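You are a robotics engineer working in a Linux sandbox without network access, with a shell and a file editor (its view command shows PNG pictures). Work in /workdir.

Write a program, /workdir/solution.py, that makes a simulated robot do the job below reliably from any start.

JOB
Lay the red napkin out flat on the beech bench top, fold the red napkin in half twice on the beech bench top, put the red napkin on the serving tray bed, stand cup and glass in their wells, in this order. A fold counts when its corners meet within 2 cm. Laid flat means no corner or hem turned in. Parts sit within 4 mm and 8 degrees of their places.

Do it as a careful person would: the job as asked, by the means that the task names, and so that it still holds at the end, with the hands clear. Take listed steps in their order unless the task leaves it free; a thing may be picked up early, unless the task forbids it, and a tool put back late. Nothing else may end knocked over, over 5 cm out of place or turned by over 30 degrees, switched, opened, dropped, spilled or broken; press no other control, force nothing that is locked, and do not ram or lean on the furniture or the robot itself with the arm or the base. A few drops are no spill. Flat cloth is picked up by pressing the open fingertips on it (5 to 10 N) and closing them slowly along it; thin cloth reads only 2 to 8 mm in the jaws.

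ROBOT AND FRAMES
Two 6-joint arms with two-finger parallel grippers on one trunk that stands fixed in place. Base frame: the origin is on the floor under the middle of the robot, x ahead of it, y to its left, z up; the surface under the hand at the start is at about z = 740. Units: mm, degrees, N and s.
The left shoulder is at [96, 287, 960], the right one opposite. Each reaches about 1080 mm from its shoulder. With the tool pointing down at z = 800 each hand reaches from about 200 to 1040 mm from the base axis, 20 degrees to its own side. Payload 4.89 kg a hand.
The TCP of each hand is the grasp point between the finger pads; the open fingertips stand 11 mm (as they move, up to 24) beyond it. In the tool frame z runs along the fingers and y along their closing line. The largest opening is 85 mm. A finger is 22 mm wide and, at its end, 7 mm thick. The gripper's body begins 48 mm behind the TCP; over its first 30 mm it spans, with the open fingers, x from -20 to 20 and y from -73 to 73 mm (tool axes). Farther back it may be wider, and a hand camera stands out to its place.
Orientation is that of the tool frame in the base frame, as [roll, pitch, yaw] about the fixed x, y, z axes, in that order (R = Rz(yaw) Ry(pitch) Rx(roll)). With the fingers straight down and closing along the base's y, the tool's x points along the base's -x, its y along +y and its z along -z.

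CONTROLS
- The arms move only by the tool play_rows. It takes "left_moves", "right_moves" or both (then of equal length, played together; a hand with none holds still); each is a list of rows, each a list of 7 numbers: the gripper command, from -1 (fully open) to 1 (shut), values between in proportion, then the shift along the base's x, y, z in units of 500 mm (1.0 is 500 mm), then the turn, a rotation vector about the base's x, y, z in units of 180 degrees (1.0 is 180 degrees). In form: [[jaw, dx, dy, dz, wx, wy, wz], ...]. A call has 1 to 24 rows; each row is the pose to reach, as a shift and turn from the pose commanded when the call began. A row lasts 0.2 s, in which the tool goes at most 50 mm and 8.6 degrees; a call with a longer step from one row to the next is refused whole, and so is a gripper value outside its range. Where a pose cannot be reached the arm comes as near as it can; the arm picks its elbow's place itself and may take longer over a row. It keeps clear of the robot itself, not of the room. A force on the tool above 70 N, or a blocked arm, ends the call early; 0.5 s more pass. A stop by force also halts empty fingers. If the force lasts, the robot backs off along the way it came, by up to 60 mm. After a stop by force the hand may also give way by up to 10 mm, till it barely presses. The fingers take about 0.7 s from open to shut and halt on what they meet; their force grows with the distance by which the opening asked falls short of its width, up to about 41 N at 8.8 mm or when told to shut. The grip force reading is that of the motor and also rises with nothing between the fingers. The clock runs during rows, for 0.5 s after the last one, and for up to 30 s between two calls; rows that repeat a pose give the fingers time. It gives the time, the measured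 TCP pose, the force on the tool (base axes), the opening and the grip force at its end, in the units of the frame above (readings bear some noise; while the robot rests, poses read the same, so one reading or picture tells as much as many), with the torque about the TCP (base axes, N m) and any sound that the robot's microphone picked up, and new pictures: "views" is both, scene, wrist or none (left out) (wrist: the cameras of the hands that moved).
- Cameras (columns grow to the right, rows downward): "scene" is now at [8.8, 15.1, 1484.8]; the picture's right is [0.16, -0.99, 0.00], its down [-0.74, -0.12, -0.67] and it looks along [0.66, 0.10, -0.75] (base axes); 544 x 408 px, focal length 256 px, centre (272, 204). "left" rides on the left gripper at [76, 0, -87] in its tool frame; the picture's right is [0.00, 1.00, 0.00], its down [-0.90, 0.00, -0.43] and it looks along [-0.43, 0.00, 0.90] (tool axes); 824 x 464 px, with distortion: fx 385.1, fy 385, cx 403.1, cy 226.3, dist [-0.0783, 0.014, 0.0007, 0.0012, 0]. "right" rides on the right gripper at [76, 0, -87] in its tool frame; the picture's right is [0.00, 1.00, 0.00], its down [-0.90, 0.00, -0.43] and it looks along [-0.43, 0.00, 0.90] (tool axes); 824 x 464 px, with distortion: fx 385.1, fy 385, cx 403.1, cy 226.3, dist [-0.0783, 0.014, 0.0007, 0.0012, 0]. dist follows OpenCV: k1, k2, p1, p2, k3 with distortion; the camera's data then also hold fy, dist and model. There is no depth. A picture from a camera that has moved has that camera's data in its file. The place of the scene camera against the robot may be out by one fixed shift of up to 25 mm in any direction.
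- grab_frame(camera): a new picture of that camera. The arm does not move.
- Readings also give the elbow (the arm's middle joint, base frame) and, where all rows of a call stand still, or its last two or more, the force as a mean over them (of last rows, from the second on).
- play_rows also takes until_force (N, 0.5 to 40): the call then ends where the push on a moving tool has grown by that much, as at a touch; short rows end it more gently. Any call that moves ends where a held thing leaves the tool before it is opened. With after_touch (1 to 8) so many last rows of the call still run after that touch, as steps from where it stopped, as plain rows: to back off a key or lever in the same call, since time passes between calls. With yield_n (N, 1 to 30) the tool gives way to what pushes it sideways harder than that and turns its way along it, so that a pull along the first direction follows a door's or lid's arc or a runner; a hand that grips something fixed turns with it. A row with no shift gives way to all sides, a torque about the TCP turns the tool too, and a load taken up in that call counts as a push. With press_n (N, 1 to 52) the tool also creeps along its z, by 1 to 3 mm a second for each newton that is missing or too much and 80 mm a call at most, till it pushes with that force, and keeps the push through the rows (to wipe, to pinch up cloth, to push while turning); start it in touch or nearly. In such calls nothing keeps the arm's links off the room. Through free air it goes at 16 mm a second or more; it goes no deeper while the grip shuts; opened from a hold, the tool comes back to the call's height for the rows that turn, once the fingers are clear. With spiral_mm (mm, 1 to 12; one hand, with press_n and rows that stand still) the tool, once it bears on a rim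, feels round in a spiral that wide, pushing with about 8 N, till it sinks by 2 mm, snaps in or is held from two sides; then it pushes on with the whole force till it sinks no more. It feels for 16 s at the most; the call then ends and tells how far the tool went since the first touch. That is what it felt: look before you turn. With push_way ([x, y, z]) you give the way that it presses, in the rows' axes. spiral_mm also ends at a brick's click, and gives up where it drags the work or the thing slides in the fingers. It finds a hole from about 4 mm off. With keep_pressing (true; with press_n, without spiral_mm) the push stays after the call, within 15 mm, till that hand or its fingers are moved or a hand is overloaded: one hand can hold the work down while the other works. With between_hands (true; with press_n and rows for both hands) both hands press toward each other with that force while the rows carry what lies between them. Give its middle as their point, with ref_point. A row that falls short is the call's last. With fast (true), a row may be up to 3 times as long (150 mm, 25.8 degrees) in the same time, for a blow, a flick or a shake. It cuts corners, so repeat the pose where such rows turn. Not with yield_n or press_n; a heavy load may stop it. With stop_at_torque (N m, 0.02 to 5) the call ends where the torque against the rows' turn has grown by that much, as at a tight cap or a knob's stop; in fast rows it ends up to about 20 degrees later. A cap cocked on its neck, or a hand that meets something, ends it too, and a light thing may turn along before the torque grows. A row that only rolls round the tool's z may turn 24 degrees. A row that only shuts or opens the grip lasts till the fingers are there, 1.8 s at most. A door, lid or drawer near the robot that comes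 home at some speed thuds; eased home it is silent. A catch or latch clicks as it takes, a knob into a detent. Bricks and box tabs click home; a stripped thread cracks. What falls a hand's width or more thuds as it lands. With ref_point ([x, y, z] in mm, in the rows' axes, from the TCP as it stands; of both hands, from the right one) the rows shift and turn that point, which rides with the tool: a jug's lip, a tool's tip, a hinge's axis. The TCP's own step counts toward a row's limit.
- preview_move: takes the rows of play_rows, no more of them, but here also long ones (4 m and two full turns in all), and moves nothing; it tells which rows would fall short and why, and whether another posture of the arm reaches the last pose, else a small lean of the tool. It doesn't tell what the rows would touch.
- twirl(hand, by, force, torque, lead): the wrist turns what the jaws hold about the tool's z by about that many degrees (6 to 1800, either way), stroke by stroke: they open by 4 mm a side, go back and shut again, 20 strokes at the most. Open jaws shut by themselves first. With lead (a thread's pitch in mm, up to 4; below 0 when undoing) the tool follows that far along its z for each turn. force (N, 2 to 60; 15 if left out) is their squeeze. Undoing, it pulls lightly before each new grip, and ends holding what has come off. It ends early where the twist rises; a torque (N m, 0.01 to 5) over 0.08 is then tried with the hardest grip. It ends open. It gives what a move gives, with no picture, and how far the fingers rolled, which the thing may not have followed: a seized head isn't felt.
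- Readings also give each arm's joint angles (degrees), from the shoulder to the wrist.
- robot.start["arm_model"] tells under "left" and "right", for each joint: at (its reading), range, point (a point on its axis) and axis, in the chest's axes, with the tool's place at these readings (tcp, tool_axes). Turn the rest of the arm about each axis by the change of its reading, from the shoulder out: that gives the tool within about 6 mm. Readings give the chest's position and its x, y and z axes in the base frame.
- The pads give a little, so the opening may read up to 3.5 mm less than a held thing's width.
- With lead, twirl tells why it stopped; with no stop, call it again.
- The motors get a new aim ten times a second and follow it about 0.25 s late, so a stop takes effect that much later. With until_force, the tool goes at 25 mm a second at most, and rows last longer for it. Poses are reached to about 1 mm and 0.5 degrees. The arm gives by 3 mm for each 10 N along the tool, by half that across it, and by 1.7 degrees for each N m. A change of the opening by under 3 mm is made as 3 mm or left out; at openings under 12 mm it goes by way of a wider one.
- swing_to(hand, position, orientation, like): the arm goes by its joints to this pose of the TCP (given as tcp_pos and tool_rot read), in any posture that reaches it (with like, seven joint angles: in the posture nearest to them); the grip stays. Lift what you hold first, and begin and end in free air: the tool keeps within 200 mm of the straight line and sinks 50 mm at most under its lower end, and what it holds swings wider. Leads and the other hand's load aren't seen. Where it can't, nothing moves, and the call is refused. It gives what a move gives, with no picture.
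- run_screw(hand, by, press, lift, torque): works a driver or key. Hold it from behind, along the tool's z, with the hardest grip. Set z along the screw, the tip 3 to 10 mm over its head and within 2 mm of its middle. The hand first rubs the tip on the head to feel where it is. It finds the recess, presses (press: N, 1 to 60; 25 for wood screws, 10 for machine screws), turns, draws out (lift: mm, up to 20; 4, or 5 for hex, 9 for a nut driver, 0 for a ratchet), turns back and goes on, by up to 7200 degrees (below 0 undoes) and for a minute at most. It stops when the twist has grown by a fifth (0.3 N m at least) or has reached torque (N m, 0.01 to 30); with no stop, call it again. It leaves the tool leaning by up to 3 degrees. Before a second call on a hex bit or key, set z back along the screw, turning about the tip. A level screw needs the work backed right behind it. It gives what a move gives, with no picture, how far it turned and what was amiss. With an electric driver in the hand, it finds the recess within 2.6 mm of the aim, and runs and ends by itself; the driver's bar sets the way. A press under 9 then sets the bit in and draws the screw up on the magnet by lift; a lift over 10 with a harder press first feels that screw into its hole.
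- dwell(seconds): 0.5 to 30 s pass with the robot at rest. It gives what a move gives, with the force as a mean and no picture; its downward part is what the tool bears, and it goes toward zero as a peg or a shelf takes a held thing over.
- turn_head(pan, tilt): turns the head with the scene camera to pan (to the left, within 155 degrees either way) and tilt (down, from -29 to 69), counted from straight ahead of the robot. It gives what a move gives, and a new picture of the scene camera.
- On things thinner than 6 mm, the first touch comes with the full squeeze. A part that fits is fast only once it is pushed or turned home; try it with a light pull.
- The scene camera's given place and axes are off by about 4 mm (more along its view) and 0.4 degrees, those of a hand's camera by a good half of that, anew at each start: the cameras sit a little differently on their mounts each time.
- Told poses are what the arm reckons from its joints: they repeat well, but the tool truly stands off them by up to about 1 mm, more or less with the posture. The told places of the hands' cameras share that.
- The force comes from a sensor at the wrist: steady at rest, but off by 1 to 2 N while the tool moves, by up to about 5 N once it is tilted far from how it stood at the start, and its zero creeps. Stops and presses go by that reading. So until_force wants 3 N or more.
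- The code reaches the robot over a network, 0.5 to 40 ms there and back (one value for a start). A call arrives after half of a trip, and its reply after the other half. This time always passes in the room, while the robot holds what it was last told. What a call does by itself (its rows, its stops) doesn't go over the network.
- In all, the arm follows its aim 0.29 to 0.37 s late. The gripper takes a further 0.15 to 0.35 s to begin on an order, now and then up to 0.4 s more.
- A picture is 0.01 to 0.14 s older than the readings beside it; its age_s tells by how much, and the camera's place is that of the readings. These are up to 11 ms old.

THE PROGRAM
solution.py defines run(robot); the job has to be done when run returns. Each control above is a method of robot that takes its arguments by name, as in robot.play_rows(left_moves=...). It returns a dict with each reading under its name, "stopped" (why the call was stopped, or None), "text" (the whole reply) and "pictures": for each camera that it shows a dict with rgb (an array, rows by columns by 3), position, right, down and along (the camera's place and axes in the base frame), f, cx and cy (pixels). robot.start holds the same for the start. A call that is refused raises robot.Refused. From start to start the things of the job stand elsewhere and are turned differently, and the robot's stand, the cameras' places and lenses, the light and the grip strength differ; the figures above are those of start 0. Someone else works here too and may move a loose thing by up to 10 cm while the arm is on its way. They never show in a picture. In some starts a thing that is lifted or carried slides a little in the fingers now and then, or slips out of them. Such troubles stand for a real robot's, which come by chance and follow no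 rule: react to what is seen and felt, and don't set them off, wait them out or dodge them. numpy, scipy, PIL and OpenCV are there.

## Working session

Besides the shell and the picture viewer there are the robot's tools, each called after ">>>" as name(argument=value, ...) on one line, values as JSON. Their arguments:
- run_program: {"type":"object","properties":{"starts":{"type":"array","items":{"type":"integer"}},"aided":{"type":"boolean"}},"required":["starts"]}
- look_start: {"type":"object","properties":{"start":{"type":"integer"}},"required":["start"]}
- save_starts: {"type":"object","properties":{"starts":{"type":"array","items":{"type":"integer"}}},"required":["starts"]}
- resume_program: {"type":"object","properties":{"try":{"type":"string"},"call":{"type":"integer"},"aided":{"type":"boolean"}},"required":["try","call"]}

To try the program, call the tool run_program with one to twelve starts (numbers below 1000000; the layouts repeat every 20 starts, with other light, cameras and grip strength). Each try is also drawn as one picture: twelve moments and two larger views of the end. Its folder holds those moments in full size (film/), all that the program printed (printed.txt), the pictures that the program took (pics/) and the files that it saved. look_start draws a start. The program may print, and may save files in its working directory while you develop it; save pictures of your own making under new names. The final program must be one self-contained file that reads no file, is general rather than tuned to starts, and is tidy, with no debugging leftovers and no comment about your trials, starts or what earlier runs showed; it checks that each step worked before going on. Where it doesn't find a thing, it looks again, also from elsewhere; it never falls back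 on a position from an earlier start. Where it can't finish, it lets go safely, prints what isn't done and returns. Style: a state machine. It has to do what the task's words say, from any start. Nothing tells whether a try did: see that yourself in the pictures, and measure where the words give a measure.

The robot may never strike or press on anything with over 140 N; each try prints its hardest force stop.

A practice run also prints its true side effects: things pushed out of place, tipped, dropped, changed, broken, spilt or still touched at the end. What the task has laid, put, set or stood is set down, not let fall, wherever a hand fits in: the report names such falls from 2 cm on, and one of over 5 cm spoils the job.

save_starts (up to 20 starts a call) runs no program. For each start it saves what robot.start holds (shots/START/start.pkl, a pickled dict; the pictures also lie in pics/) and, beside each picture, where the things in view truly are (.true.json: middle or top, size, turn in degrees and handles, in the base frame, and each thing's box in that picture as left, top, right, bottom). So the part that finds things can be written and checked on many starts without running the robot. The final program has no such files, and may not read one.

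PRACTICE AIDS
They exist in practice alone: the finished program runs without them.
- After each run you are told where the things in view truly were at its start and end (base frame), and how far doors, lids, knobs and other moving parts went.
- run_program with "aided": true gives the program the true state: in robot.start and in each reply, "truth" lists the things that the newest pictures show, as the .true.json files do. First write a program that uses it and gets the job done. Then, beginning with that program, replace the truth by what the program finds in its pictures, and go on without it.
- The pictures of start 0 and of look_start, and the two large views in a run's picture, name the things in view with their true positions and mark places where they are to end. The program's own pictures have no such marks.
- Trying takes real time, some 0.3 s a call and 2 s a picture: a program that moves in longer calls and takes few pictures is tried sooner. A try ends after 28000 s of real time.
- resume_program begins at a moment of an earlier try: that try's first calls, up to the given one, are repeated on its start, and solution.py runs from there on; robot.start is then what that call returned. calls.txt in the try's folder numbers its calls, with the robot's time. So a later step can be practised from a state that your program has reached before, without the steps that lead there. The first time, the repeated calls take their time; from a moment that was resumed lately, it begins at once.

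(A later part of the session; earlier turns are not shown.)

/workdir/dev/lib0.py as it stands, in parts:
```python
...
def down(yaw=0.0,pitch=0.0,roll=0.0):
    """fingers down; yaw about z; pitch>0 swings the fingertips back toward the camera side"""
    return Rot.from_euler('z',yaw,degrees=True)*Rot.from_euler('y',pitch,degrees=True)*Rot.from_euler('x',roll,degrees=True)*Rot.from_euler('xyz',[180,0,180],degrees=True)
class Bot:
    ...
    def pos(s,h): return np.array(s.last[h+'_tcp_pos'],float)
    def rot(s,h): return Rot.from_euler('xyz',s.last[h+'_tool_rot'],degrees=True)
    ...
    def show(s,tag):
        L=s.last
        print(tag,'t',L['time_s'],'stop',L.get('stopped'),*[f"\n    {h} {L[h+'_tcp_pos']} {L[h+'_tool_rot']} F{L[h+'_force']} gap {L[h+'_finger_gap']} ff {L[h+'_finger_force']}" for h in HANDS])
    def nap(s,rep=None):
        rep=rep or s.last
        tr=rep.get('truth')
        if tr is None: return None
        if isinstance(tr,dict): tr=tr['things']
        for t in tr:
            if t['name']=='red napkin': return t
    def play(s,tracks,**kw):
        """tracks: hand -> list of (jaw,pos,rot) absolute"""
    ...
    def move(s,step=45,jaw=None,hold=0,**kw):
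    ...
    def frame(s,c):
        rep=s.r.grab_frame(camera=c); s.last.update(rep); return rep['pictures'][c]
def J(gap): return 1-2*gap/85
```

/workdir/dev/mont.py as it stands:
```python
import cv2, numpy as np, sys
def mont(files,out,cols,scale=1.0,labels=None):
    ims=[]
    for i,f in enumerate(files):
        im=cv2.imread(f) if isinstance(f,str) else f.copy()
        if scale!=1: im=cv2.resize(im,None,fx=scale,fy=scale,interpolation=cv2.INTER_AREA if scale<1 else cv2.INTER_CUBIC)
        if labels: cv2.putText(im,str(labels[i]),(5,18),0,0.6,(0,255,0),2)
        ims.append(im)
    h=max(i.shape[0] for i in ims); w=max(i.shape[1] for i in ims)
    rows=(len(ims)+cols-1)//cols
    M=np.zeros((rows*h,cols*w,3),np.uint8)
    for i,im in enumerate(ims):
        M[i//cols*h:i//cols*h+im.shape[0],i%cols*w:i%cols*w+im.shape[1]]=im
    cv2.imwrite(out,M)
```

>>> run_program(starts=[0], aided=true)

```text
start 0: the program ran to its end; ended at 21 s after 9 calls; force stops 0; side effects: et napkin is still touched; picture: runs/002_start0/film.png
truly, at the start (base frame, mm): red napkin middle [870.0, -134.0, 747.0], its own corners [[835.0, -13.0, 741.0], [916.0, -180.0, 755.0], [885.0, -89.0, 754.0], [999.0, -137.0, 749.0]], 36% lying open; beech bench top top [880.0, 300.0, 740.0], turned 90.0 degrees; serving tray bed top [738.0, 444.0, 746.0], turned -144.0 degrees; serving tray middle [763.0, 410.0, 747.0], turned -144.0 degrees; orange demitasse cup middle [549.0, -103.0, 767.0], turned -110.0 degrees; small water glass middle [605.0, -230.0, 778.0], turned -15.0 degrees; almond cookie box middle [585.0, -370.0, 759.0], turned -3.0 degrees
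truly, at the end (base frame, mm): red napkin middle [836.0, -161.0, 876.0], its own corners [[847.0, -186.0, 812.0], [855.0, -159.0, 1095.0], [832.0, -115.0, 768.0], [843.0, -209.0, 752.0]], 11% lying open; beech bench top top [880.0, 300.0, 740.0], turned 90.0 degrees; serving tray bed top [738.0, 444.0, 746.0], turned -144.0 degrees; serving tray middle [763.0, 410.0, 747.0], turned -144.0 degrees; orange demitasse cup middle [549.0, -103.0, 767.0], turned -110.0 degrees; small water glass middle [605.0, -230.0, 778.0], turned -15.0 degrees; shipping label middle [825.0, -425.0, 815.0], turned -90.0 degrees; label feeder middle [855.0, -425.0, 777.0], turned -90.0 degrees
8.2, -369.0, 1126.9]
right joints allow a turn about the tool's z of: [160.0, -180.0]
chest position: [0.2, -0.0, 960.1]
chest axes: [[1.0, 0.0, 0.0], [0.0, 1.0, 0.0], [0.0, 0.0, 1.0]]
head pan, tilt: [9.0, 48.3]
stopped in row 7 (right hand): the force on the tool changed by as much as was asked; the commanded pose now lies on the row's line, as far along as the tool got
14.118273496627808
pinch t 13.4 stop None 
    left [653.2, 440.4, 1040.1] [180.0, 0.0, 180.0] F[0.2, 0.0, 0.1] gap 85.1 ff 0.1 
    right [904.6, -188.3, 765.9] [-180.0, 0.4, 180.0] F[1.4, 0.0, 6.6] gap 8.4 ff 23.6
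time_s: 13.4
left_tcp_pos: [653.2, 440.4, 1040.1]
left_tool_rot: [180.0, 0.0, 180.0]
left_force: [0.2, 0.0, 0.1]
left_mean force: [0.18, -0.2, 0.01]
left_moment: [0.0, 0.02, -0.01]
left_finger_gap: 85.1
left_finger_force: 0.1
left_joint angles: [-15.0, 13.2, 0.0, 90.3, 103.5, 90.0, -15.0]
left_elbow: [156.2, 437.8, 1374.0]
right_tcp_pos: [904.6, -188.3, 765.9]
right_tool_rot: [-180.0, 0.4, 180.0]
right_force: [1.4, 0.0, 6.6]
right_mean force: [0.42, -0.1, 6.95]
right_moment: [-0.03, 0.07, 0.02]
right_finger_gap: 8.4
right_finger_force: 23.6
right_joint angles: [6.5, 66.9, 0.0, 40.9, 108.2, 90.0, 6.6]
right_elbow: [448.2, -369.0, 1126.9]
right joints allow a turn about the tool's z of: [160.0, -180.0]
chest position: [-0.0, -0.0, 960.1]
chest axes: [[1.0, 0.0, 0.0002], [0.0, 1.0, 0.0], [-0.0002, 0.0, 1.0]]
head pan, tilt: [9.0, 48.3]
31.097900390625
lift t 15.1 stop None 
    left [653.4, 440.3, 1040.0] [180.0, 0.0, 180.0] F[0.2, -0.6, 0.0] gap 85.1 ff 0.1 
    right [903.7, -187.8, 895.1] [180.0, -0.1, -180.0] F[0.7, 0.3, -0.7] gap 7.7 ff 20.6
{'name': 'red napkin', 'centre': [878.0, -132.0, 763.0], 'corners': [[767.0, -37.0, 755.0], [858.0, -240.0, 778.0], [1032.0, -149.0, 744.0], [842.0, -3.0, 741.0]], 'top_z': 885.0, 'own_corners': [[842.0, -3.0, 741.0], [909.0, -185.0, 883.0], [881.0, -90.0, 756.0], [995.0, -141.0, 749.0]], 'lies_open': 0.32}
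lift t 20.7 stop None 
    left [649.9, 300.3, 1000.1] [179.9, 50.1, 89.9] F[1.1, -0.4, -1.6] gap 85.1 ff 0.0 
    right [850.1, -162.1, 1107.0] [179.9, 0.4, -180.0] F[0.1, 0.2, -0.3] gap 7.7 ff 21.0
{'name': 'red napkin', 'centre': [834.0, -160.0, 876.0], 'corners': [[783.0, -112.0, 761.0], [861.0, -256.0, 769.0], [882.0, -255.0, 752.0], [835.0, -68.0, 781.0]], 'top_z': 1097.0, 'own_corners': [[853.0, -191.0, 814.0], [855.0, -159.0, 1095.0], [815.0, -112.0, 769.0], [842.0, -209.0, 752.0]], 'lies_open': 0.11}
50.279619455337524
taken
```

```bash
cd /workdir; ls -R runs/002_start0; cat runs/002_start0/calls.txt; cut -c1-400 runs/002_start0/printed.txt | head -70
```

```text
runs/002_start0:
calls.txt
film
film.png
pics
printed.txt
solution.py

runs/002_start0/film:
00_0s.png
01_0s.png
02_5s.png
03_5s.png
04_13s.png
05_13s.png
06_15s.png
07_15s.png
08_21s.png
09_21s.png
10_21s.png
11_21s.png

runs/002_start0/pics:
000_left.json
000_left.png
000_right.json
000_right.png
000_scene.json
000_scene.png
001_right.json
001_right.png
002_right.json
002_right.png
003_right.json
003_right.png
005_right.json
005_right.png
006_right.json
006_right.png
008_right.json
008_right.png
008_scene.json
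008_scene.png
010_right.json
010_right.png
010_scene.json
010_scene.png
011_left.json
011_left.png
1 2.2 s play_rows
2 3.1 s play_rows
3 5.4 s play_rows
4 8.3 s play_rows
5 13.4 s play_rows
6 15.1 s play_rows
7 18.4 s play_rows
8 20.7 s play_rows
9 20.8 s grab_frame
[{'name': 'red napkin', 'centre': [870.0, -134.0, 747.0], 'corners': [[765.0, -39.0, 754.0], [822.0, -251.0, 755.0], [1035.0, -146.0, 745.0], [1031.0, -73.0, 744.0]], 'top_z': 779.0, 'own_corners': [[835.0, -13.0, 741.0], [916.0, -180.0, 755.0], [885.0, -89.0, 754.0], [999.0, -137.0, 749.0]], 'lies_open': 0.36}, {'name': 'beech bench top', 'top': [880.0, 300.0, 740.0], 'size': [1190.0, 790.0], 'ya
look t 2.2 stop None 
    left [653.5, 440.4, 1040.0] [180.0, 0.0, 180.0] F[-0.2, -0.1, -0.1] gap 85.1 ff 0.1 
    right [777.2, -123.0, 1065.4] [179.8, -15.9, -179.8] F[1.1, 1.4, 0.7] gap 85.1 ff 0.1
time_s: 2.2
left_tcp_pos: [653.5, 440.4, 1040.0]
left_tool_rot: [180.0, 0.0, 180.0]
left_force: [-0.2, -0.1, -0.1]
left_moment: [0.01, -0.04, -0.01]
left_finger_gap: 85.1
left_finger_force: 0.1
left_joint angles: [-15.0, 13.2, 0.0, 90.3, 103.5, 90.0, -15.0]
left_elbow: [156.2, 437.8, 1374.0]
right_tcp_pos: [777.2, -123.0, 1065.4]
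right_tool_rot: [179.8, -15.9, -179.8]
right_force: [1.1, 1.4, 0.7]
right_moment: [-0.19, 0.12, 0.05]
right_finger_gap: 85.1
right_finger_force: 0.1
right_joint angles: [11.5, 62.4, 0.0, 2.2, 49.0, 86.7, 11.0]
right_elbow: [428.0, -338.1, 1157.2]
right hand out of reach, approached as far as the arm can: row 6 (row 6: joint 3 at its end (1 is at the shoulder); short by 36.0 mm and 3.0 degrees)
right joints allow a turn about the tool's z of: [160.0, -180.0]
chest position: [0.3, -0.0, 960.1]
chest axes: [[1.0, 0.0, -0.0001], [0.0, 1.0, 0.0], [0.0001, 0.0, 1.0]]
head pan, tilt: [9.0, 48.3]
3.3049724102020264
look t 3.1 stop None 
    left [653.4, 440.3, 1040.0] [180.0, 0.0, 180.0] F[0.2, -0.2, 0.2] gap 85.1 ff 0.1 
    right [781.2, -124.2, 1056.1] [179.9, -16.2, -179.8] F[1.2, 1.1, 0.1] gap 85.1 ff 0.0
5.375829219818115
above t 5.4 stop None 
    left [653.5, 440.3, 1040.0] [180.0, 0.0, 180.0] F[0.5, -0.3, -0.1] gap 85.1 ff 0.1 
    right [903.6, -187.8, 809.8] [179.9, -0.4, 180.0] F[0.5, 0.3, -0.2] gap 40.5 ff 0.0
touch t 8.3 stop stopped in row 7 (right hand): the force on the tool changed by as much as was asked; the commanded pose now lies on the row's line, as far along as the tool got 
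    left [653.4, 440.3, 1040.0] [180.0, 0.0, 180.0] F[0.1, -0.3, -0.1] gap 85.1 ff 0.0 
    right [903.8, -187.9, 764.0] [179.8, 0.2, 180.0] F[0.0, 0.4, 1.5] gap 40.5 ff 0.5
time_s: 8.3
left_tcp_pos: [653.4, 440.3, 1040.0]
left_tool_rot: [180.0, 0.0, 180.0]
left_force: [0.1, -0.3, -0.1]
left_moment: [0.04, 0.01, -0.01]
left_finger_gap: 85.1
left_finger_force: 0.0
left_joint angles: [-15.0, 13.2, 0.0, 90.3, 103.5, 90.0, -15.0]
left_elbow: [156.2, 437.8, 1374.0]
right_tcp_pos: [903.8, -187.9, 764.0]
right_tool_rot: [179.8, 0.2, 180.0]
right_force: [0.0, 0.4, 1.5]
right_moment: [-0.06, 0.02, 0.01]
right_finger_gap: 40.5
right_finger_force: 0.5
right_joint angles: [6.5, 66.9, 0.0, 41.0, 108.2, 89.8, 6.5]
right_elbow: [448.2, -369.0, 1126.9]
right joints allow a turn about the tool's z of: [160.0, -180.0]
chest position: [0.2, -0.0, 960.1]
chest axes: [[1.0, 0.0, 0.0], [0.0, 1.0, 0.0], [0.0, 0.0, 1.0]]
head pan, tilt: [9.0, 48.3]
stopped in row 7 (right hand): the force on the tool changed by as much as was asked; the commanded pose now lies on the row's line, as far along as the tool got
14.118273496627808
pinch t 13.4 stop None 
    left [653.2, 440.4, 1040.1] [180.0, 0.0, 180.0] F[0.2, 0.0, 0.1] gap 85.1 ff 0.1 
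    right [904.6, -188.3, 765.9] [-180.0, 0.4, 180.0] F[1.4, 0.0, 6.6] gap 8.4 ff 23.6
time_s: 13.4
left_tcp_pos: [653.2, 440.4, 1040.1]
left_tool_rot: [180.0, 0.0, 180.0]
left_force: [0.2, 0.0, 0.1]
left_mean force: [0.18, -0.2, 0.01]
left_moment: [0.0, 0.02, -0.01]
left_finger_gap: 85.1
```

View /workdir/runs/002_start0/film.png

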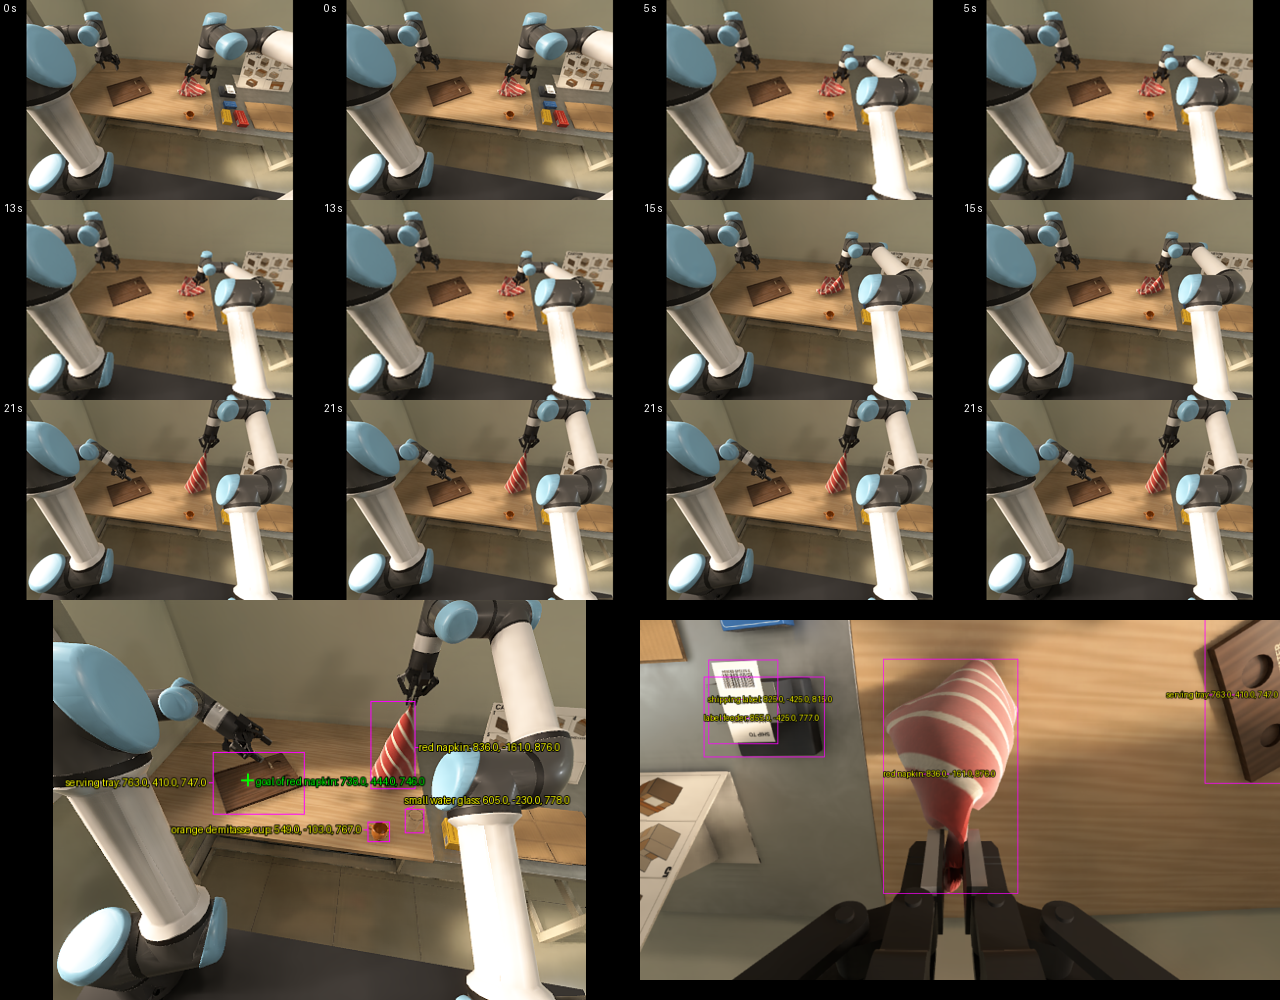

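```bash
cd /workdir/dev; cat >> lib0.py <<'E'
def pinch(b,spots,gap=40,force=7,n=8,views=None):
    """spots: hand -> (xy, rot)"""
    b.move(**{h:([p[0],p[1],800],r) for h,(p,r) in spots.items()},jaw=J(gap))
    b.move(**{h:([p[0],p[1],772],r) for h,(p,r) in spots.items()})
    gs=[gap]*3+list(np.linspace(gap,0,n)[1:])+[0]
    b.play({h:[(J(g),b.pos(h),b.rot(h)) for g in gs] for h in spots},press_n=force,views=views)
    b.show('pinch')
def T(b,tag):
    n=b.nap(); print(tag,'t',b.last['time_s'],'real',round(time.time()-b.t0),n and (n['own_corners'],n['lies_open'],n['top_z']))
E
cat > e2.py <<'E'
def run(robot):
    b=Bot(robot)
    n=b.nap(); c=np.array(n['centre']); oc=np.array(n['own_corners'])
    b.move(right=([c[0]-20,c[1],900],down(0,10)),views='wrist'); T(b,'look')
    pinch(b,{'left':(oc[0]+[-16,-10,0],down(-10)),'right':(oc[1]+[-12,-8,0],down(20))},views='wrist'); T(b,'pinched')
    L,R=b.pos('left'),b.pos('right')
    b.move(left=(L+[0,0,150],None),right=(R+[0,0,150],None),step=40)
    y0=80
    b.move(left=([660,y0+130,1090],down(0)),right=([660,y0-130,1090],down(0)),step=40,hold=3,views='both'); b.show('hang'); T(b,'hang')
    b.move(left=([420,y0+133,1090],down(0)),right=([420,y0-133,1090],down(0)),step=40,hold=3); b.show('hang')
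    tr={'left':[],'right':[]}
    for s in np.linspace(0,1,14)[1:]:
        x=420+ s*330; z=1070-s*295
        tr['left'].append((1,np.array([x,y0+133,z]),down(0)));tr['right'].append((1,np.array([x,y0-133,z]),down(0)))
    for h in tr: tr[h].append((1,tr[h][-1][1]+[10,0,-8],down(0)))
    b.play(tr,views='both'); b.show('laid'); T(b,'laid')
    L,R=b.pos('left'),b.pos('right')
    b.move(left=(L,None),right=(R,None),jaw=J(40),hold=2)
    b.move(left=(L+[0,0,60],None),right=(R+[0,0,60],None),views='wrist')
    b.move(left=([600,450,1000],None),right=([620,y0,1080],down(0,20)),views='both',jaw=-1); T(b,'end')
E
cat lib0.py e2.py > ../solution.py
```

```text
(no output)
```

>>> run_program(starts=[9,7], aided=true)

```text
start 9: the program ran to its end; ended at 33 s after 11 calls; force stops 0; side effects: none; picture: runs/003_start9/film.png
truly, at the start (base frame, mm): red napkin middle [718.0, -240.0, 748.0], its own corners [[676.0, -117.0, 741.0], [771.0, -291.0, 758.0], [730.0, -193.0, 755.0], [845.0, -234.0, 749.0]], 36% lying open; beech bench top top [730.0, 200.0, 740.0], turned 90.0 degrees; serving tray bed top [629.0, 534.0, 746.0], turned 112.0 degrees; serving tray middle [590.0, 518.0, 747.0], turned 112.0 degrees; orange demitasse cup middle [486.0, -177.0, 767.0], turned 161.0 degrees; small water glass middle [481.0, -285.0, 778.0], turned 95.0 degrees; almond cookie box middle [435.0, -470.0, 759.0], turned -3.0 degrees; shipping label middle [675.0, -525.0, 815.0], turned -90.0 degrees
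truly, at the end (base frame, mm): red napkin middle [716.0, 33.0, 749.0], its own corners [[792.0, 222.0, 741.0], [769.0, -43.0, 773.0], [680.0, 16.0, 740.0], [578.0, -15.0, 750.0]], 32% lying open; beech bench top top [730.0, 200.0, 740.0], turned 90.0 degrees; serving tray bed top [629.0, 534.0, 746.0], turned 112.0 degrees; serving tray middle [590.0, 518.0, 747.0], turned 112.0 degrees; orange demitasse cup middle [486.0, -177.0, 767.0], turned 161.0 degrees; small water glass middle [481.0, -285.0, 778.0], turned 95.0 degrees
look t 1.9 real 3 ([[676.0, -117.0, 741.0], [771.0, -291.0, 758.0], [730.0, -193.0, 755.0], [845.0, -234.0, 749.0]], 0.36, 780.0)
pinch t 14.7 stop None 
    left [659.9, -127.2, 765.6] [179.9, 0.1, 170.1] F[0.5, 1.4, 7.6] gap 3.5 ff 4.1 
    right [759.5, -299.0, 765.9] [-179.8, 0.2, -159.9] F[-1.4, -0.2, 8.6] gap 1.9 ff 42.5
pinched t 14.7 real 41 ([[673.0, -112.0, 741.0], [771.0, -295.0, 757.0], [726.0, -184.0, 755.0], [837.0, -248.0, 750.0]], 0.34, 782.0)
hang t 20.4 stop None 
    left [659.7, 209.6, 1090.3] [-179.7, 0.2, 179.7] F[0.1, -2.1, -0.3] gap 1.9 ff 41.6 
    right [660.0, -49.9, 1089.8] [179.9, 0.0, 180.0] F[0.1, 1.1, -0.1] gap 1.9 ff 42.1
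hang t 20.4 real 72 ([[670.0, 219.0, 1048.0], [673.0, -50.0, 1080.0], [675.0, 25.0, 967.0], [667.0, 30.0, 852.0]], 0.18, 1104.0)
hang t 23.1 stop None 
    left [420.0, 213.4, 1089.4] [179.7, -0.3, -179.6] F[0.1, -3.1, -0.2] gap 1.9 ff 42.0 
    right [420.0, -52.7, 1090.1] [179.8, 0.0, 179.9] F[0.5, 2.6, -0.1] gap 1.9 ff 41.9
laid t 26.5 stop None 
    left [759.8, 212.5, 769.3] [-179.7, -0.2, 179.9] F[-0.9, -2.5, 2.6] gap 1.9 ff 42.4 
    right [759.6, -52.0, 769.5] [-179.8, -0.2, 180.0] F[-1.8, 2.3, 5.1] gap 1.9 ff 42.1
laid t 26.5 real 100 ([[773.0, 222.0, 740.0], [773.0, -53.0, 760.0], [692.0, 17.0, 740.0], [576.0, -13.0, 750.0]], 0.31, 785.0)
end t 32.8 real 118 ([[792.0, 222.0, 741.0], [769.0, -43.0, 773.0], [680.0, 16.0, 740.0], [578.0, -15.0, 750.0]], 0.32, 792.0)

start 7: the program ran to its end; ended at 33 s after 11 calls; force stops 0; side effects: none; picture: runs/003_start7/film.png
truly, at the start (base frame, mm): red napkin middle [707.0, -158.0, 747.0], its own corners [[662.0, -32.0, 741.0], [749.0, -212.0, 755.0], [719.0, -112.0, 753.0], [834.0, -154.0, 749.0]], 36% lying open; beech bench top top [730.0, 300.0, 740.0], turned 90.0 degrees; serving tray bed top [534.0, 625.0, 746.0], turned -159.0 degrees; serving tray middle [549.0, 585.0, 747.0], turned -159.0 degrees; orange demitasse cup middle [480.0, -55.0, 767.0], turned 96.0 degrees; small water glass middle [496.0, -167.0, 778.0], turned -69.0 degrees; almond cookie box middle [435.0, -370.0, 759.0], turned -3.0 degrees
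truly, at the end (base frame, mm): red napkin middle [702.0, 23.0, 749.0], its own corners [[779.0, 225.0, 741.0], [766.0, -47.0, 751.0], [660.0, -1.0, 741.0], [529.0, 1.0, 745.0]], 41% lying open; beech bench top top [730.0, 300.0, 740.0], turned 90.0 degrees; serving tray bed top [534.0, 625.0, 746.0], turned -159.0 degrees; serving tray middle [549.0, 585.0, 747.0], turned -159.0 degrees; orange demitasse cup middle [480.0, -55.0, 767.0], turned 96.0 degrees; small water glass middle [496.0, -167.0, 778.0], turned -69.0 degrees
truly, parts that move: brown carton left top flap turns from 90 (shut) to 0 (open) degrees: 0 at the start, 0 to 0 on the way, 0 at the end
look t 1.9 real 3 ([[662.0, -32.0, 741.0], [749.0, -212.0, 755.0], [719.0, -112.0, 753.0], [834.0, -154.0, 749.0]], 0.36, 789.0)
pinch t 16.1 stop None 
    left [646.9, -42.0, 766.2] [-179.9, 0.1, 169.9] F[-1.7, 1.0, 8.1] gap 1.9 ff 35.6 
    right [736.9, -219.2, 765.7] [180.0, 0.2, -160.0] F[-1.2, -0.2, 6.8] gap 4.8 ff 7.7
pinched t 16.1 real 43 ([[663.0, -44.0, 740.0], [743.0, -216.0, 752.0], [713.0, -105.0, 753.0], [829.0, -159.0, 750.0]], 0.32, 790.0)
hang t 20.6 stop None 
    left [660.6, 209.6, 1090.3] [179.7, 0.1, -179.9] F[0.1, -1.6, 0.1] gap 1.9 ff 36.0 
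    right [660.1, -50.2, 1090.2] [179.8, -0.2, 180.0] F[0.0, 0.9, 0.0] gap 4.3 ff 5.7
hang t 20.6 real 63 ([[677.0, 211.0, 1065.0], [665.0, -50.0, 1075.0], [672.0, 12.0, 927.0], [666.0, 51.0, 824.0]], 0.17, 1105.0)
hang t 23.3 stop None 
    left [418.2, 211.5, 1089.3] [-179.6, 0.0, -179.9] F[0.2, -6.4, -0.2] gap 1.9 ff 35.9 
    right [419.3, -52.1, 1090.0] [179.8, 0.1, 179.9] F[0.5, 5.6, -0.1] gap 4.3 ff 6.5
laid t 26.9 stop None 
    left [760.6, 212.4, 768.2] [-179.8, -0.1, 180.0] F[-0.4, -6.8, 0.7] gap 1.9 ff 36.3 
    right [759.8, -51.4, 769.5] [179.8, 0.0, 179.9] F[-0.7, 6.7, 2.5] gap 4.8 ff 7.0
laid t 26.9 real 86 ([[777.0, 214.0, 743.0], [764.0, -50.0, 755.0], [661.0, -1.0, 741.0], [529.0, 1.0, 745.0]], 0.4, 787.0)
end t 33.3 real 104 ([[779.0, 225.0, 741.0], [766.0, -47.0, 751.0], [660.0, -1.0, 741.0], [529.0, 1.0, 745.0]], 0.41, 786.0)
```

```bash
cd /workdir; ls runs; cat runs/*start9/printed.txt runs/*start7/printed.txt
```

```text
002_start0
003_start7
003_start9
look t 1.9 real 3 ([[676.0, -117.0, 741.0], [771.0, -291.0, 758.0], [730.0, -193.0, 755.0], [845.0, -234.0, 749.0]], 0.36, 780.0)
pinch t 14.7 stop None 
    left [659.9, -127.2, 765.6] [179.9, 0.1, 170.1] F[0.5, 1.4, 7.6] gap 3.5 ff 4.1 
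    right [759.5, -299.0, 765.9] [-179.8, 0.2, -159.9] F[-1.4, -0.2, 8.6] gap 1.9 ff 42.5
pinched t 14.7 real 41 ([[673.0, -112.0, 741.0], [771.0, -295.0, 757.0], [726.0, -184.0, 755.0], [837.0, -248.0, 750.0]], 0.34, 782.0)
hang t 20.4 stop None 
    left [659.7, 209.6, 1090.3] [-179.7, 0.2, 179.7] F[0.1, -2.1, -0.3] gap 1.9 ff 41.6 
    right [660.0, -49.9, 1089.8] [179.9, 0.0, 180.0] F[0.1, 1.1, -0.1] gap 1.9 ff 42.1
hang t 20.4 real 72 ([[670.0, 219.0, 1048.0], [673.0, -50.0, 1080.0], [675.0, 25.0, 967.0], [667.0, 30.0, 852.0]], 0.18, 1104.0)
hang t 23.1 stop None 
    left [420.0, 213.4, 1089.4] [179.7, -0.3, -179.6] F[0.1, -3.1, -0.2] gap 1.9 ff 42.0 
    right [420.0, -52.7, 1090.1] [179.8, 0.0, 179.9] F[0.5, 2.6, -0.1] gap 1.9 ff 41.9
laid t 26.5 stop None 
    left [759.8, 212.5, 769.3] [-179.7, -0.2, 179.9] F[-0.9, -2.5, 2.6] gap 1.9 ff 42.4 
    right [759.6, -52.0, 769.5] [-179.8, -0.2, 180.0] F[-1.8, 2.3, 5.1] gap 1.9 ff 42.1
laid t 26.5 real 100 ([[773.0, 222.0, 740.0], [773.0, -53.0, 760.0], [692.0, 17.0, 740.0], [576.0, -13.0, 750.0]], 0.31, 785.0)
end t 32.8 real 118 ([[792.0, 222.0, 741.0], [769.0, -43.0, 773.0], [680.0, 16.0, 740.0], [578.0, -15.0, 750.0]], 0.32, 792.0)
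look t 1.9 real 3 ([[662.0, -32.0, 741.0], [749.0, -212.0, 755.0], [719.0, -112.0, 753.0], [834.0, -154.0, 749.0]], 0.36, 789.0)
pinch t 16.1 stop None 
    left [646.9, -42.0, 766.2] [-179.9, 0.1, 169.9] F[-1.7, 1.0, 8.1] gap 1.9 ff 35.6 
    right [736.9, -219.2, 765.7] [180.0, 0.2, -160.0] F[-1.2, -0.2, 6.8] gap 4.8 ff 7.7
pinched t 16.1 real 43 ([[663.0, -44.0, 740.0], [743.0, -216.0, 752.0], [713.0, -105.0, 753.0], [829.0, -159.0, 750.0]], 0.32, 790.0)
hang t 20.6 stop None 
    left [660.6, 209.6, 1090.3] [179.7, 0.1, -179.9] F[0.1, -1.6, 0.1] gap 1.9 ff 36.0 
    right [660.1, -50.2, 1090.2] [179.8, -0.2, 180.0] F[0.0, 0.9, 0.0] gap 4.3 ff 5.7
hang t 20.6 real 63 ([[677.0, 211.0, 1065.0], [665.0, -50.0, 1075.0], [672.0, 12.0, 927.0], [666.0, 51.0, 824.0]], 0.17, 1105.0)
hang t 23.3 stop None 
    left [418.2, 211.5, 1089.3] [-179.6, 0.0, -179.9] F[0.2, -6.4, -0.2] gap 1.9 ff 35.9 
    right [419.3, -52.1, 1090.0] [179.8, 0.1, 179.9] F[0.5, 5.6, -0.1] gap 4.3 ff 6.5
laid t 26.9 stop None 
    left [760.6, 212.4, 768.2] [-179.8, -0.1, 180.0] F[-0.4, -6.8, 0.7] gap 1.9 ff 36.3 
    right [759.8, -51.4, 769.5] [179.8, 0.0, 179.9] F[-0.7, 6.7, 2.5] gap 4.8 ff 7.0
laid t 26.9 real 86 ([[777.0, 214.0, 743.0], [764.0, -50.0, 755.0], [661.0, -1.0, 741.0], [529.0, 1.0, 745.0]], 0.4, 787.0)
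end t 33.3 real 104 ([[779.0, 225.0, 741.0], [766.0, -47.0, 751.0], [660.0, -1.0, 741.0], [529.0, 1.0, 745.0]], 0.41, 786.0)
```

```bash
cd /workdir/dev; cat > pm.py <<'E'
import sys,glob,os
from mont import mont
# usage: pm.py rundir pattern cols scale [from] [to]
d=sys.argv[1]; d=d if os.path.isdir(d) else glob.glob('/workdir/runs/'+d+'*')[0]
fs=sorted(glob.glob(d+'/'+sys.argv[2]))
a=int(sys.argv[5]) if len(sys.argv)>5 else 0; b=int(sys.argv[6]) if len(sys.argv)>6 else None
fs=fs[a:b]
mont(fs,sys.argv[7] if len(sys.argv)>7 else '/workdir/dev/m.png',int(sys.argv[3]),float(sys.argv[4]),[os.path.basename(f)[:-4] for f in fs])
print(len(fs))
E
python3 pm.py 003_start9 'pics/*.png' 3 0.75 3
```

```text
14
```

View /workdir/dev/m.png

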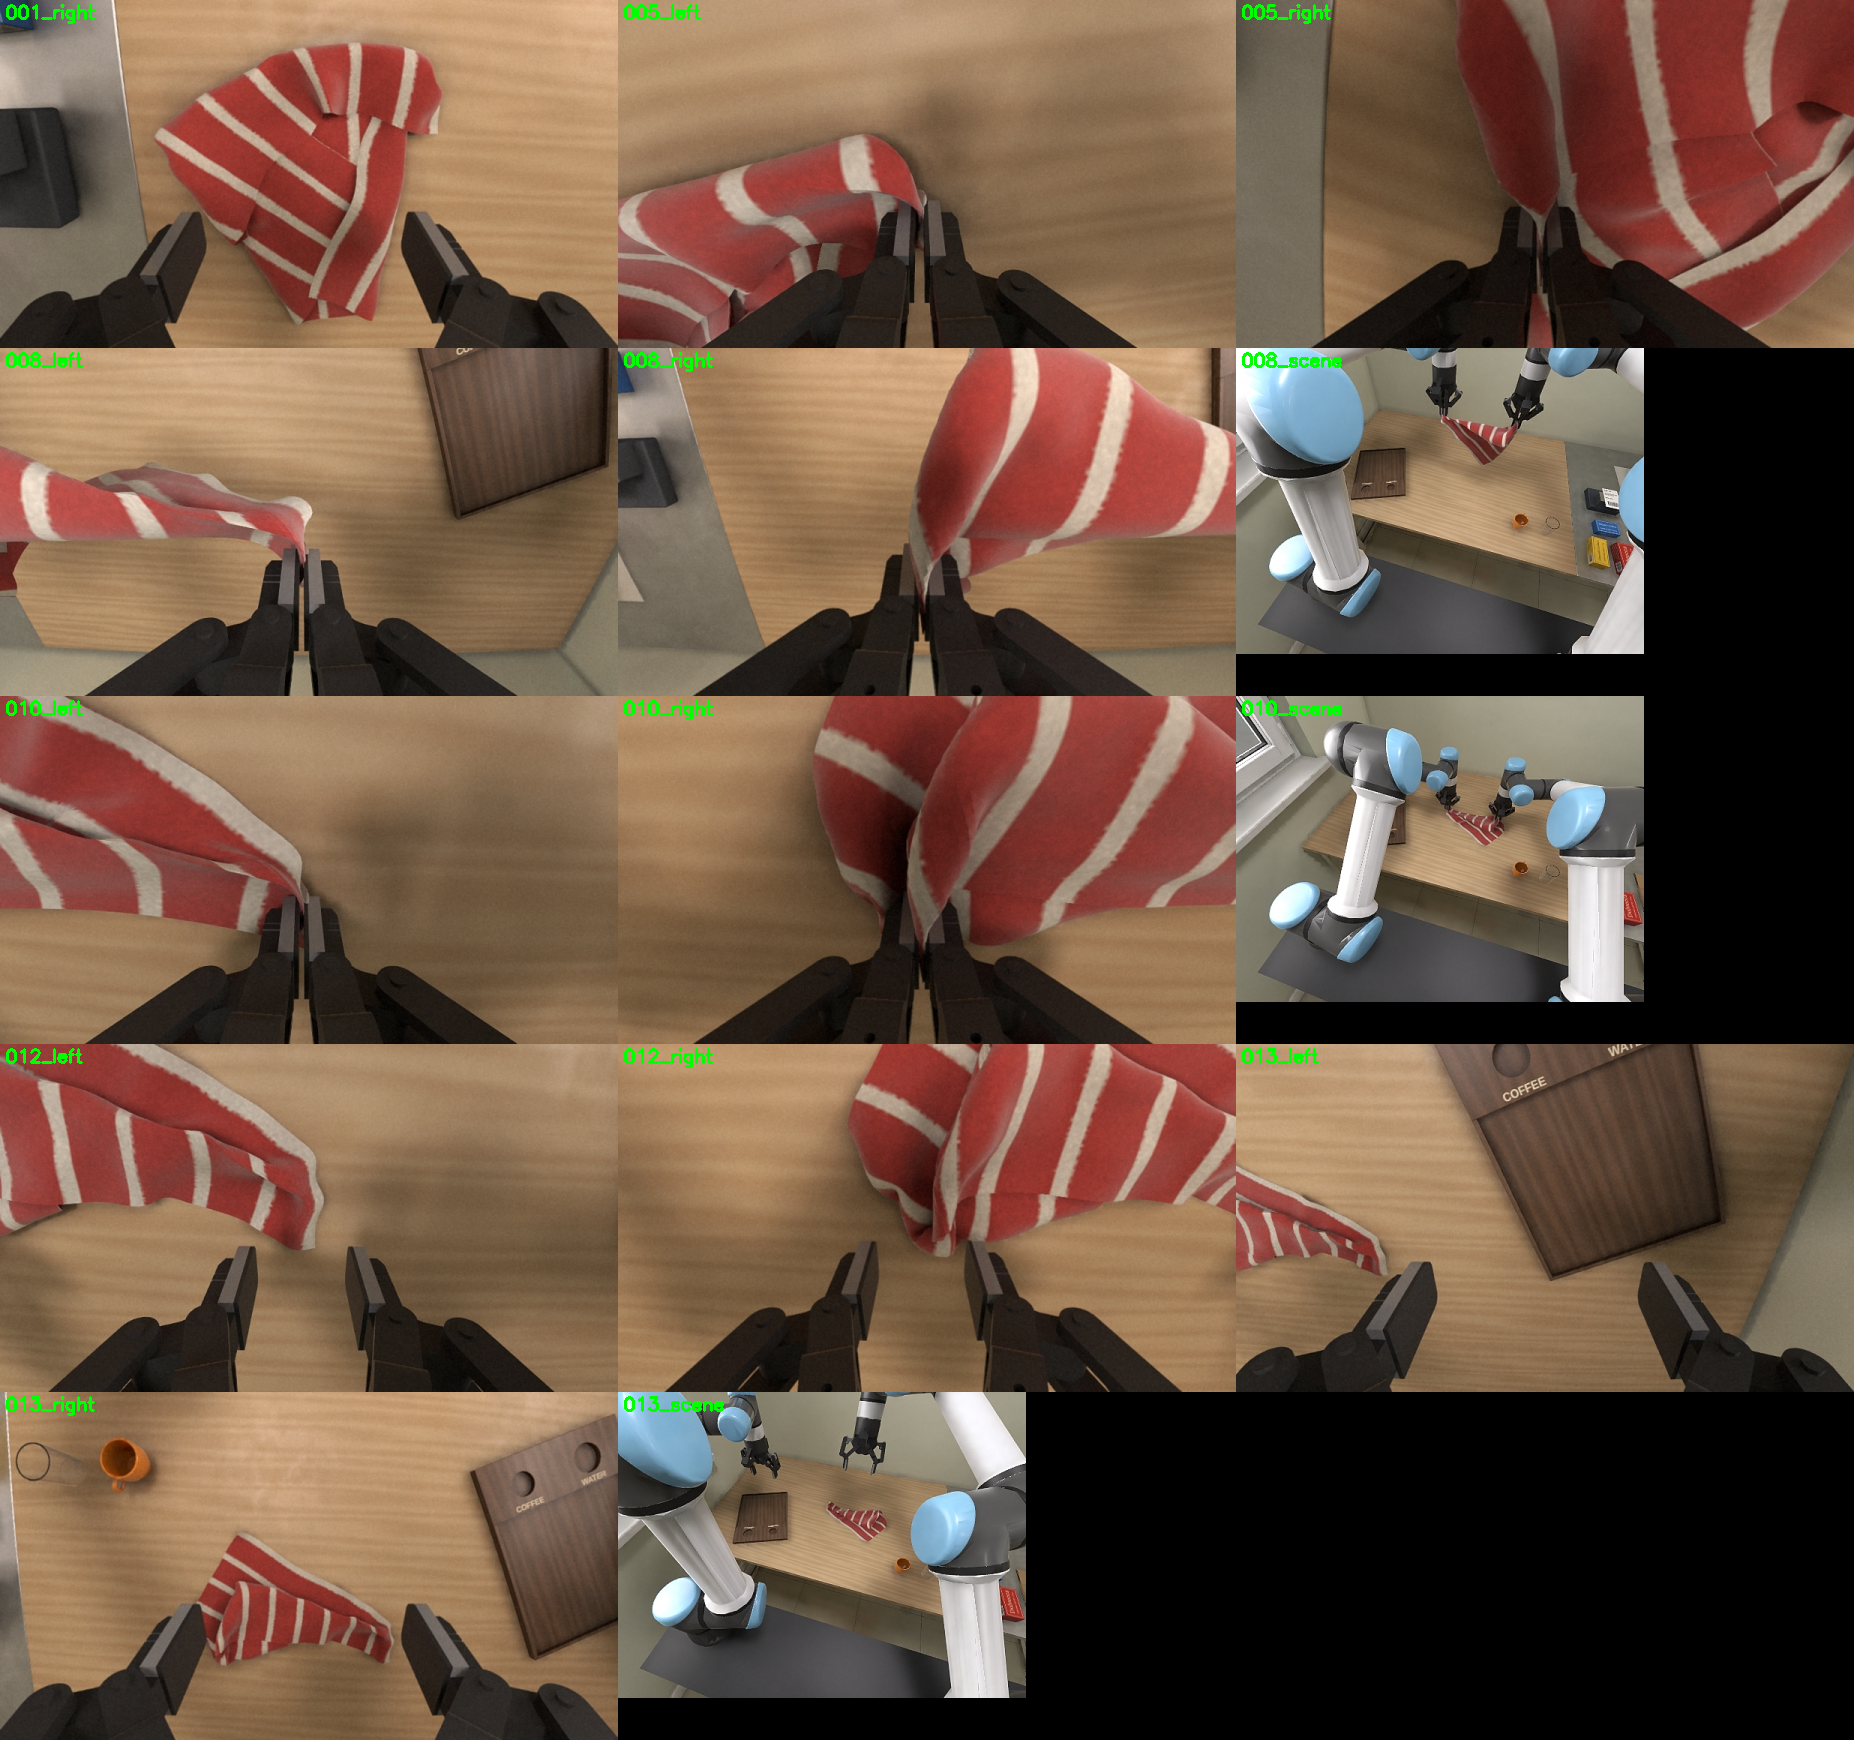

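```bash
cd /workdir/dev; cat > e3.py <<'E'
def run(robot):
    b=Bot(robot)
    n=b.nap(); c=np.array(n['centre']); oc=np.array(n['own_corners'])
    b.move(right=([520,-450,1000],down(0)))
    pinch(b,{'left':(oc[0]+[-14,-8,0],down(-10))}); T(b,'pinched')
    L=b.pos('left')
    b.move(left=(L+[0,0,150],None),step=40)
    y0=60
    b.move(left=([640,y0,1215],down(0)),right=([600,y0-330,900],down(90,-50)),step=40,hold=3,views='both'); b.show('hang'); T(b,'hang')
    b.frame('right'); T(b,'hang')
    for yaw in (-60,-120):
        b.move(left=([640,y0,1215],down(yaw)),hold=3); b.frame('right'); T(b,'hang')
    b.move(right=([520,-450,1000],down(0)),left=([640,y0-120,1215],down(0)))
    tr={'left':[]}
    for s in np.linspace(0,1,16)[1:]:
        y=y0-120+ s*440; z=1170-s*395
        tr['left'].append((1,np.array([640,y,z]),down(0)))
    b.play(tr); b.show('laid'); T(b,'laid')
    L=b.pos('left')
    b.move(left=(L,None),jaw=J(40),hold=2)
    b.move(left=(L+[0,0,60],None))
    b.move(left=([600,550,1000],None),right=([580,y0+80,1080],down(0,20)),jaw=-1); b.frame('right'); T(b,'end')
E
cat lib0.py e3.py > ../solution.py
```

```text
(no output)
```

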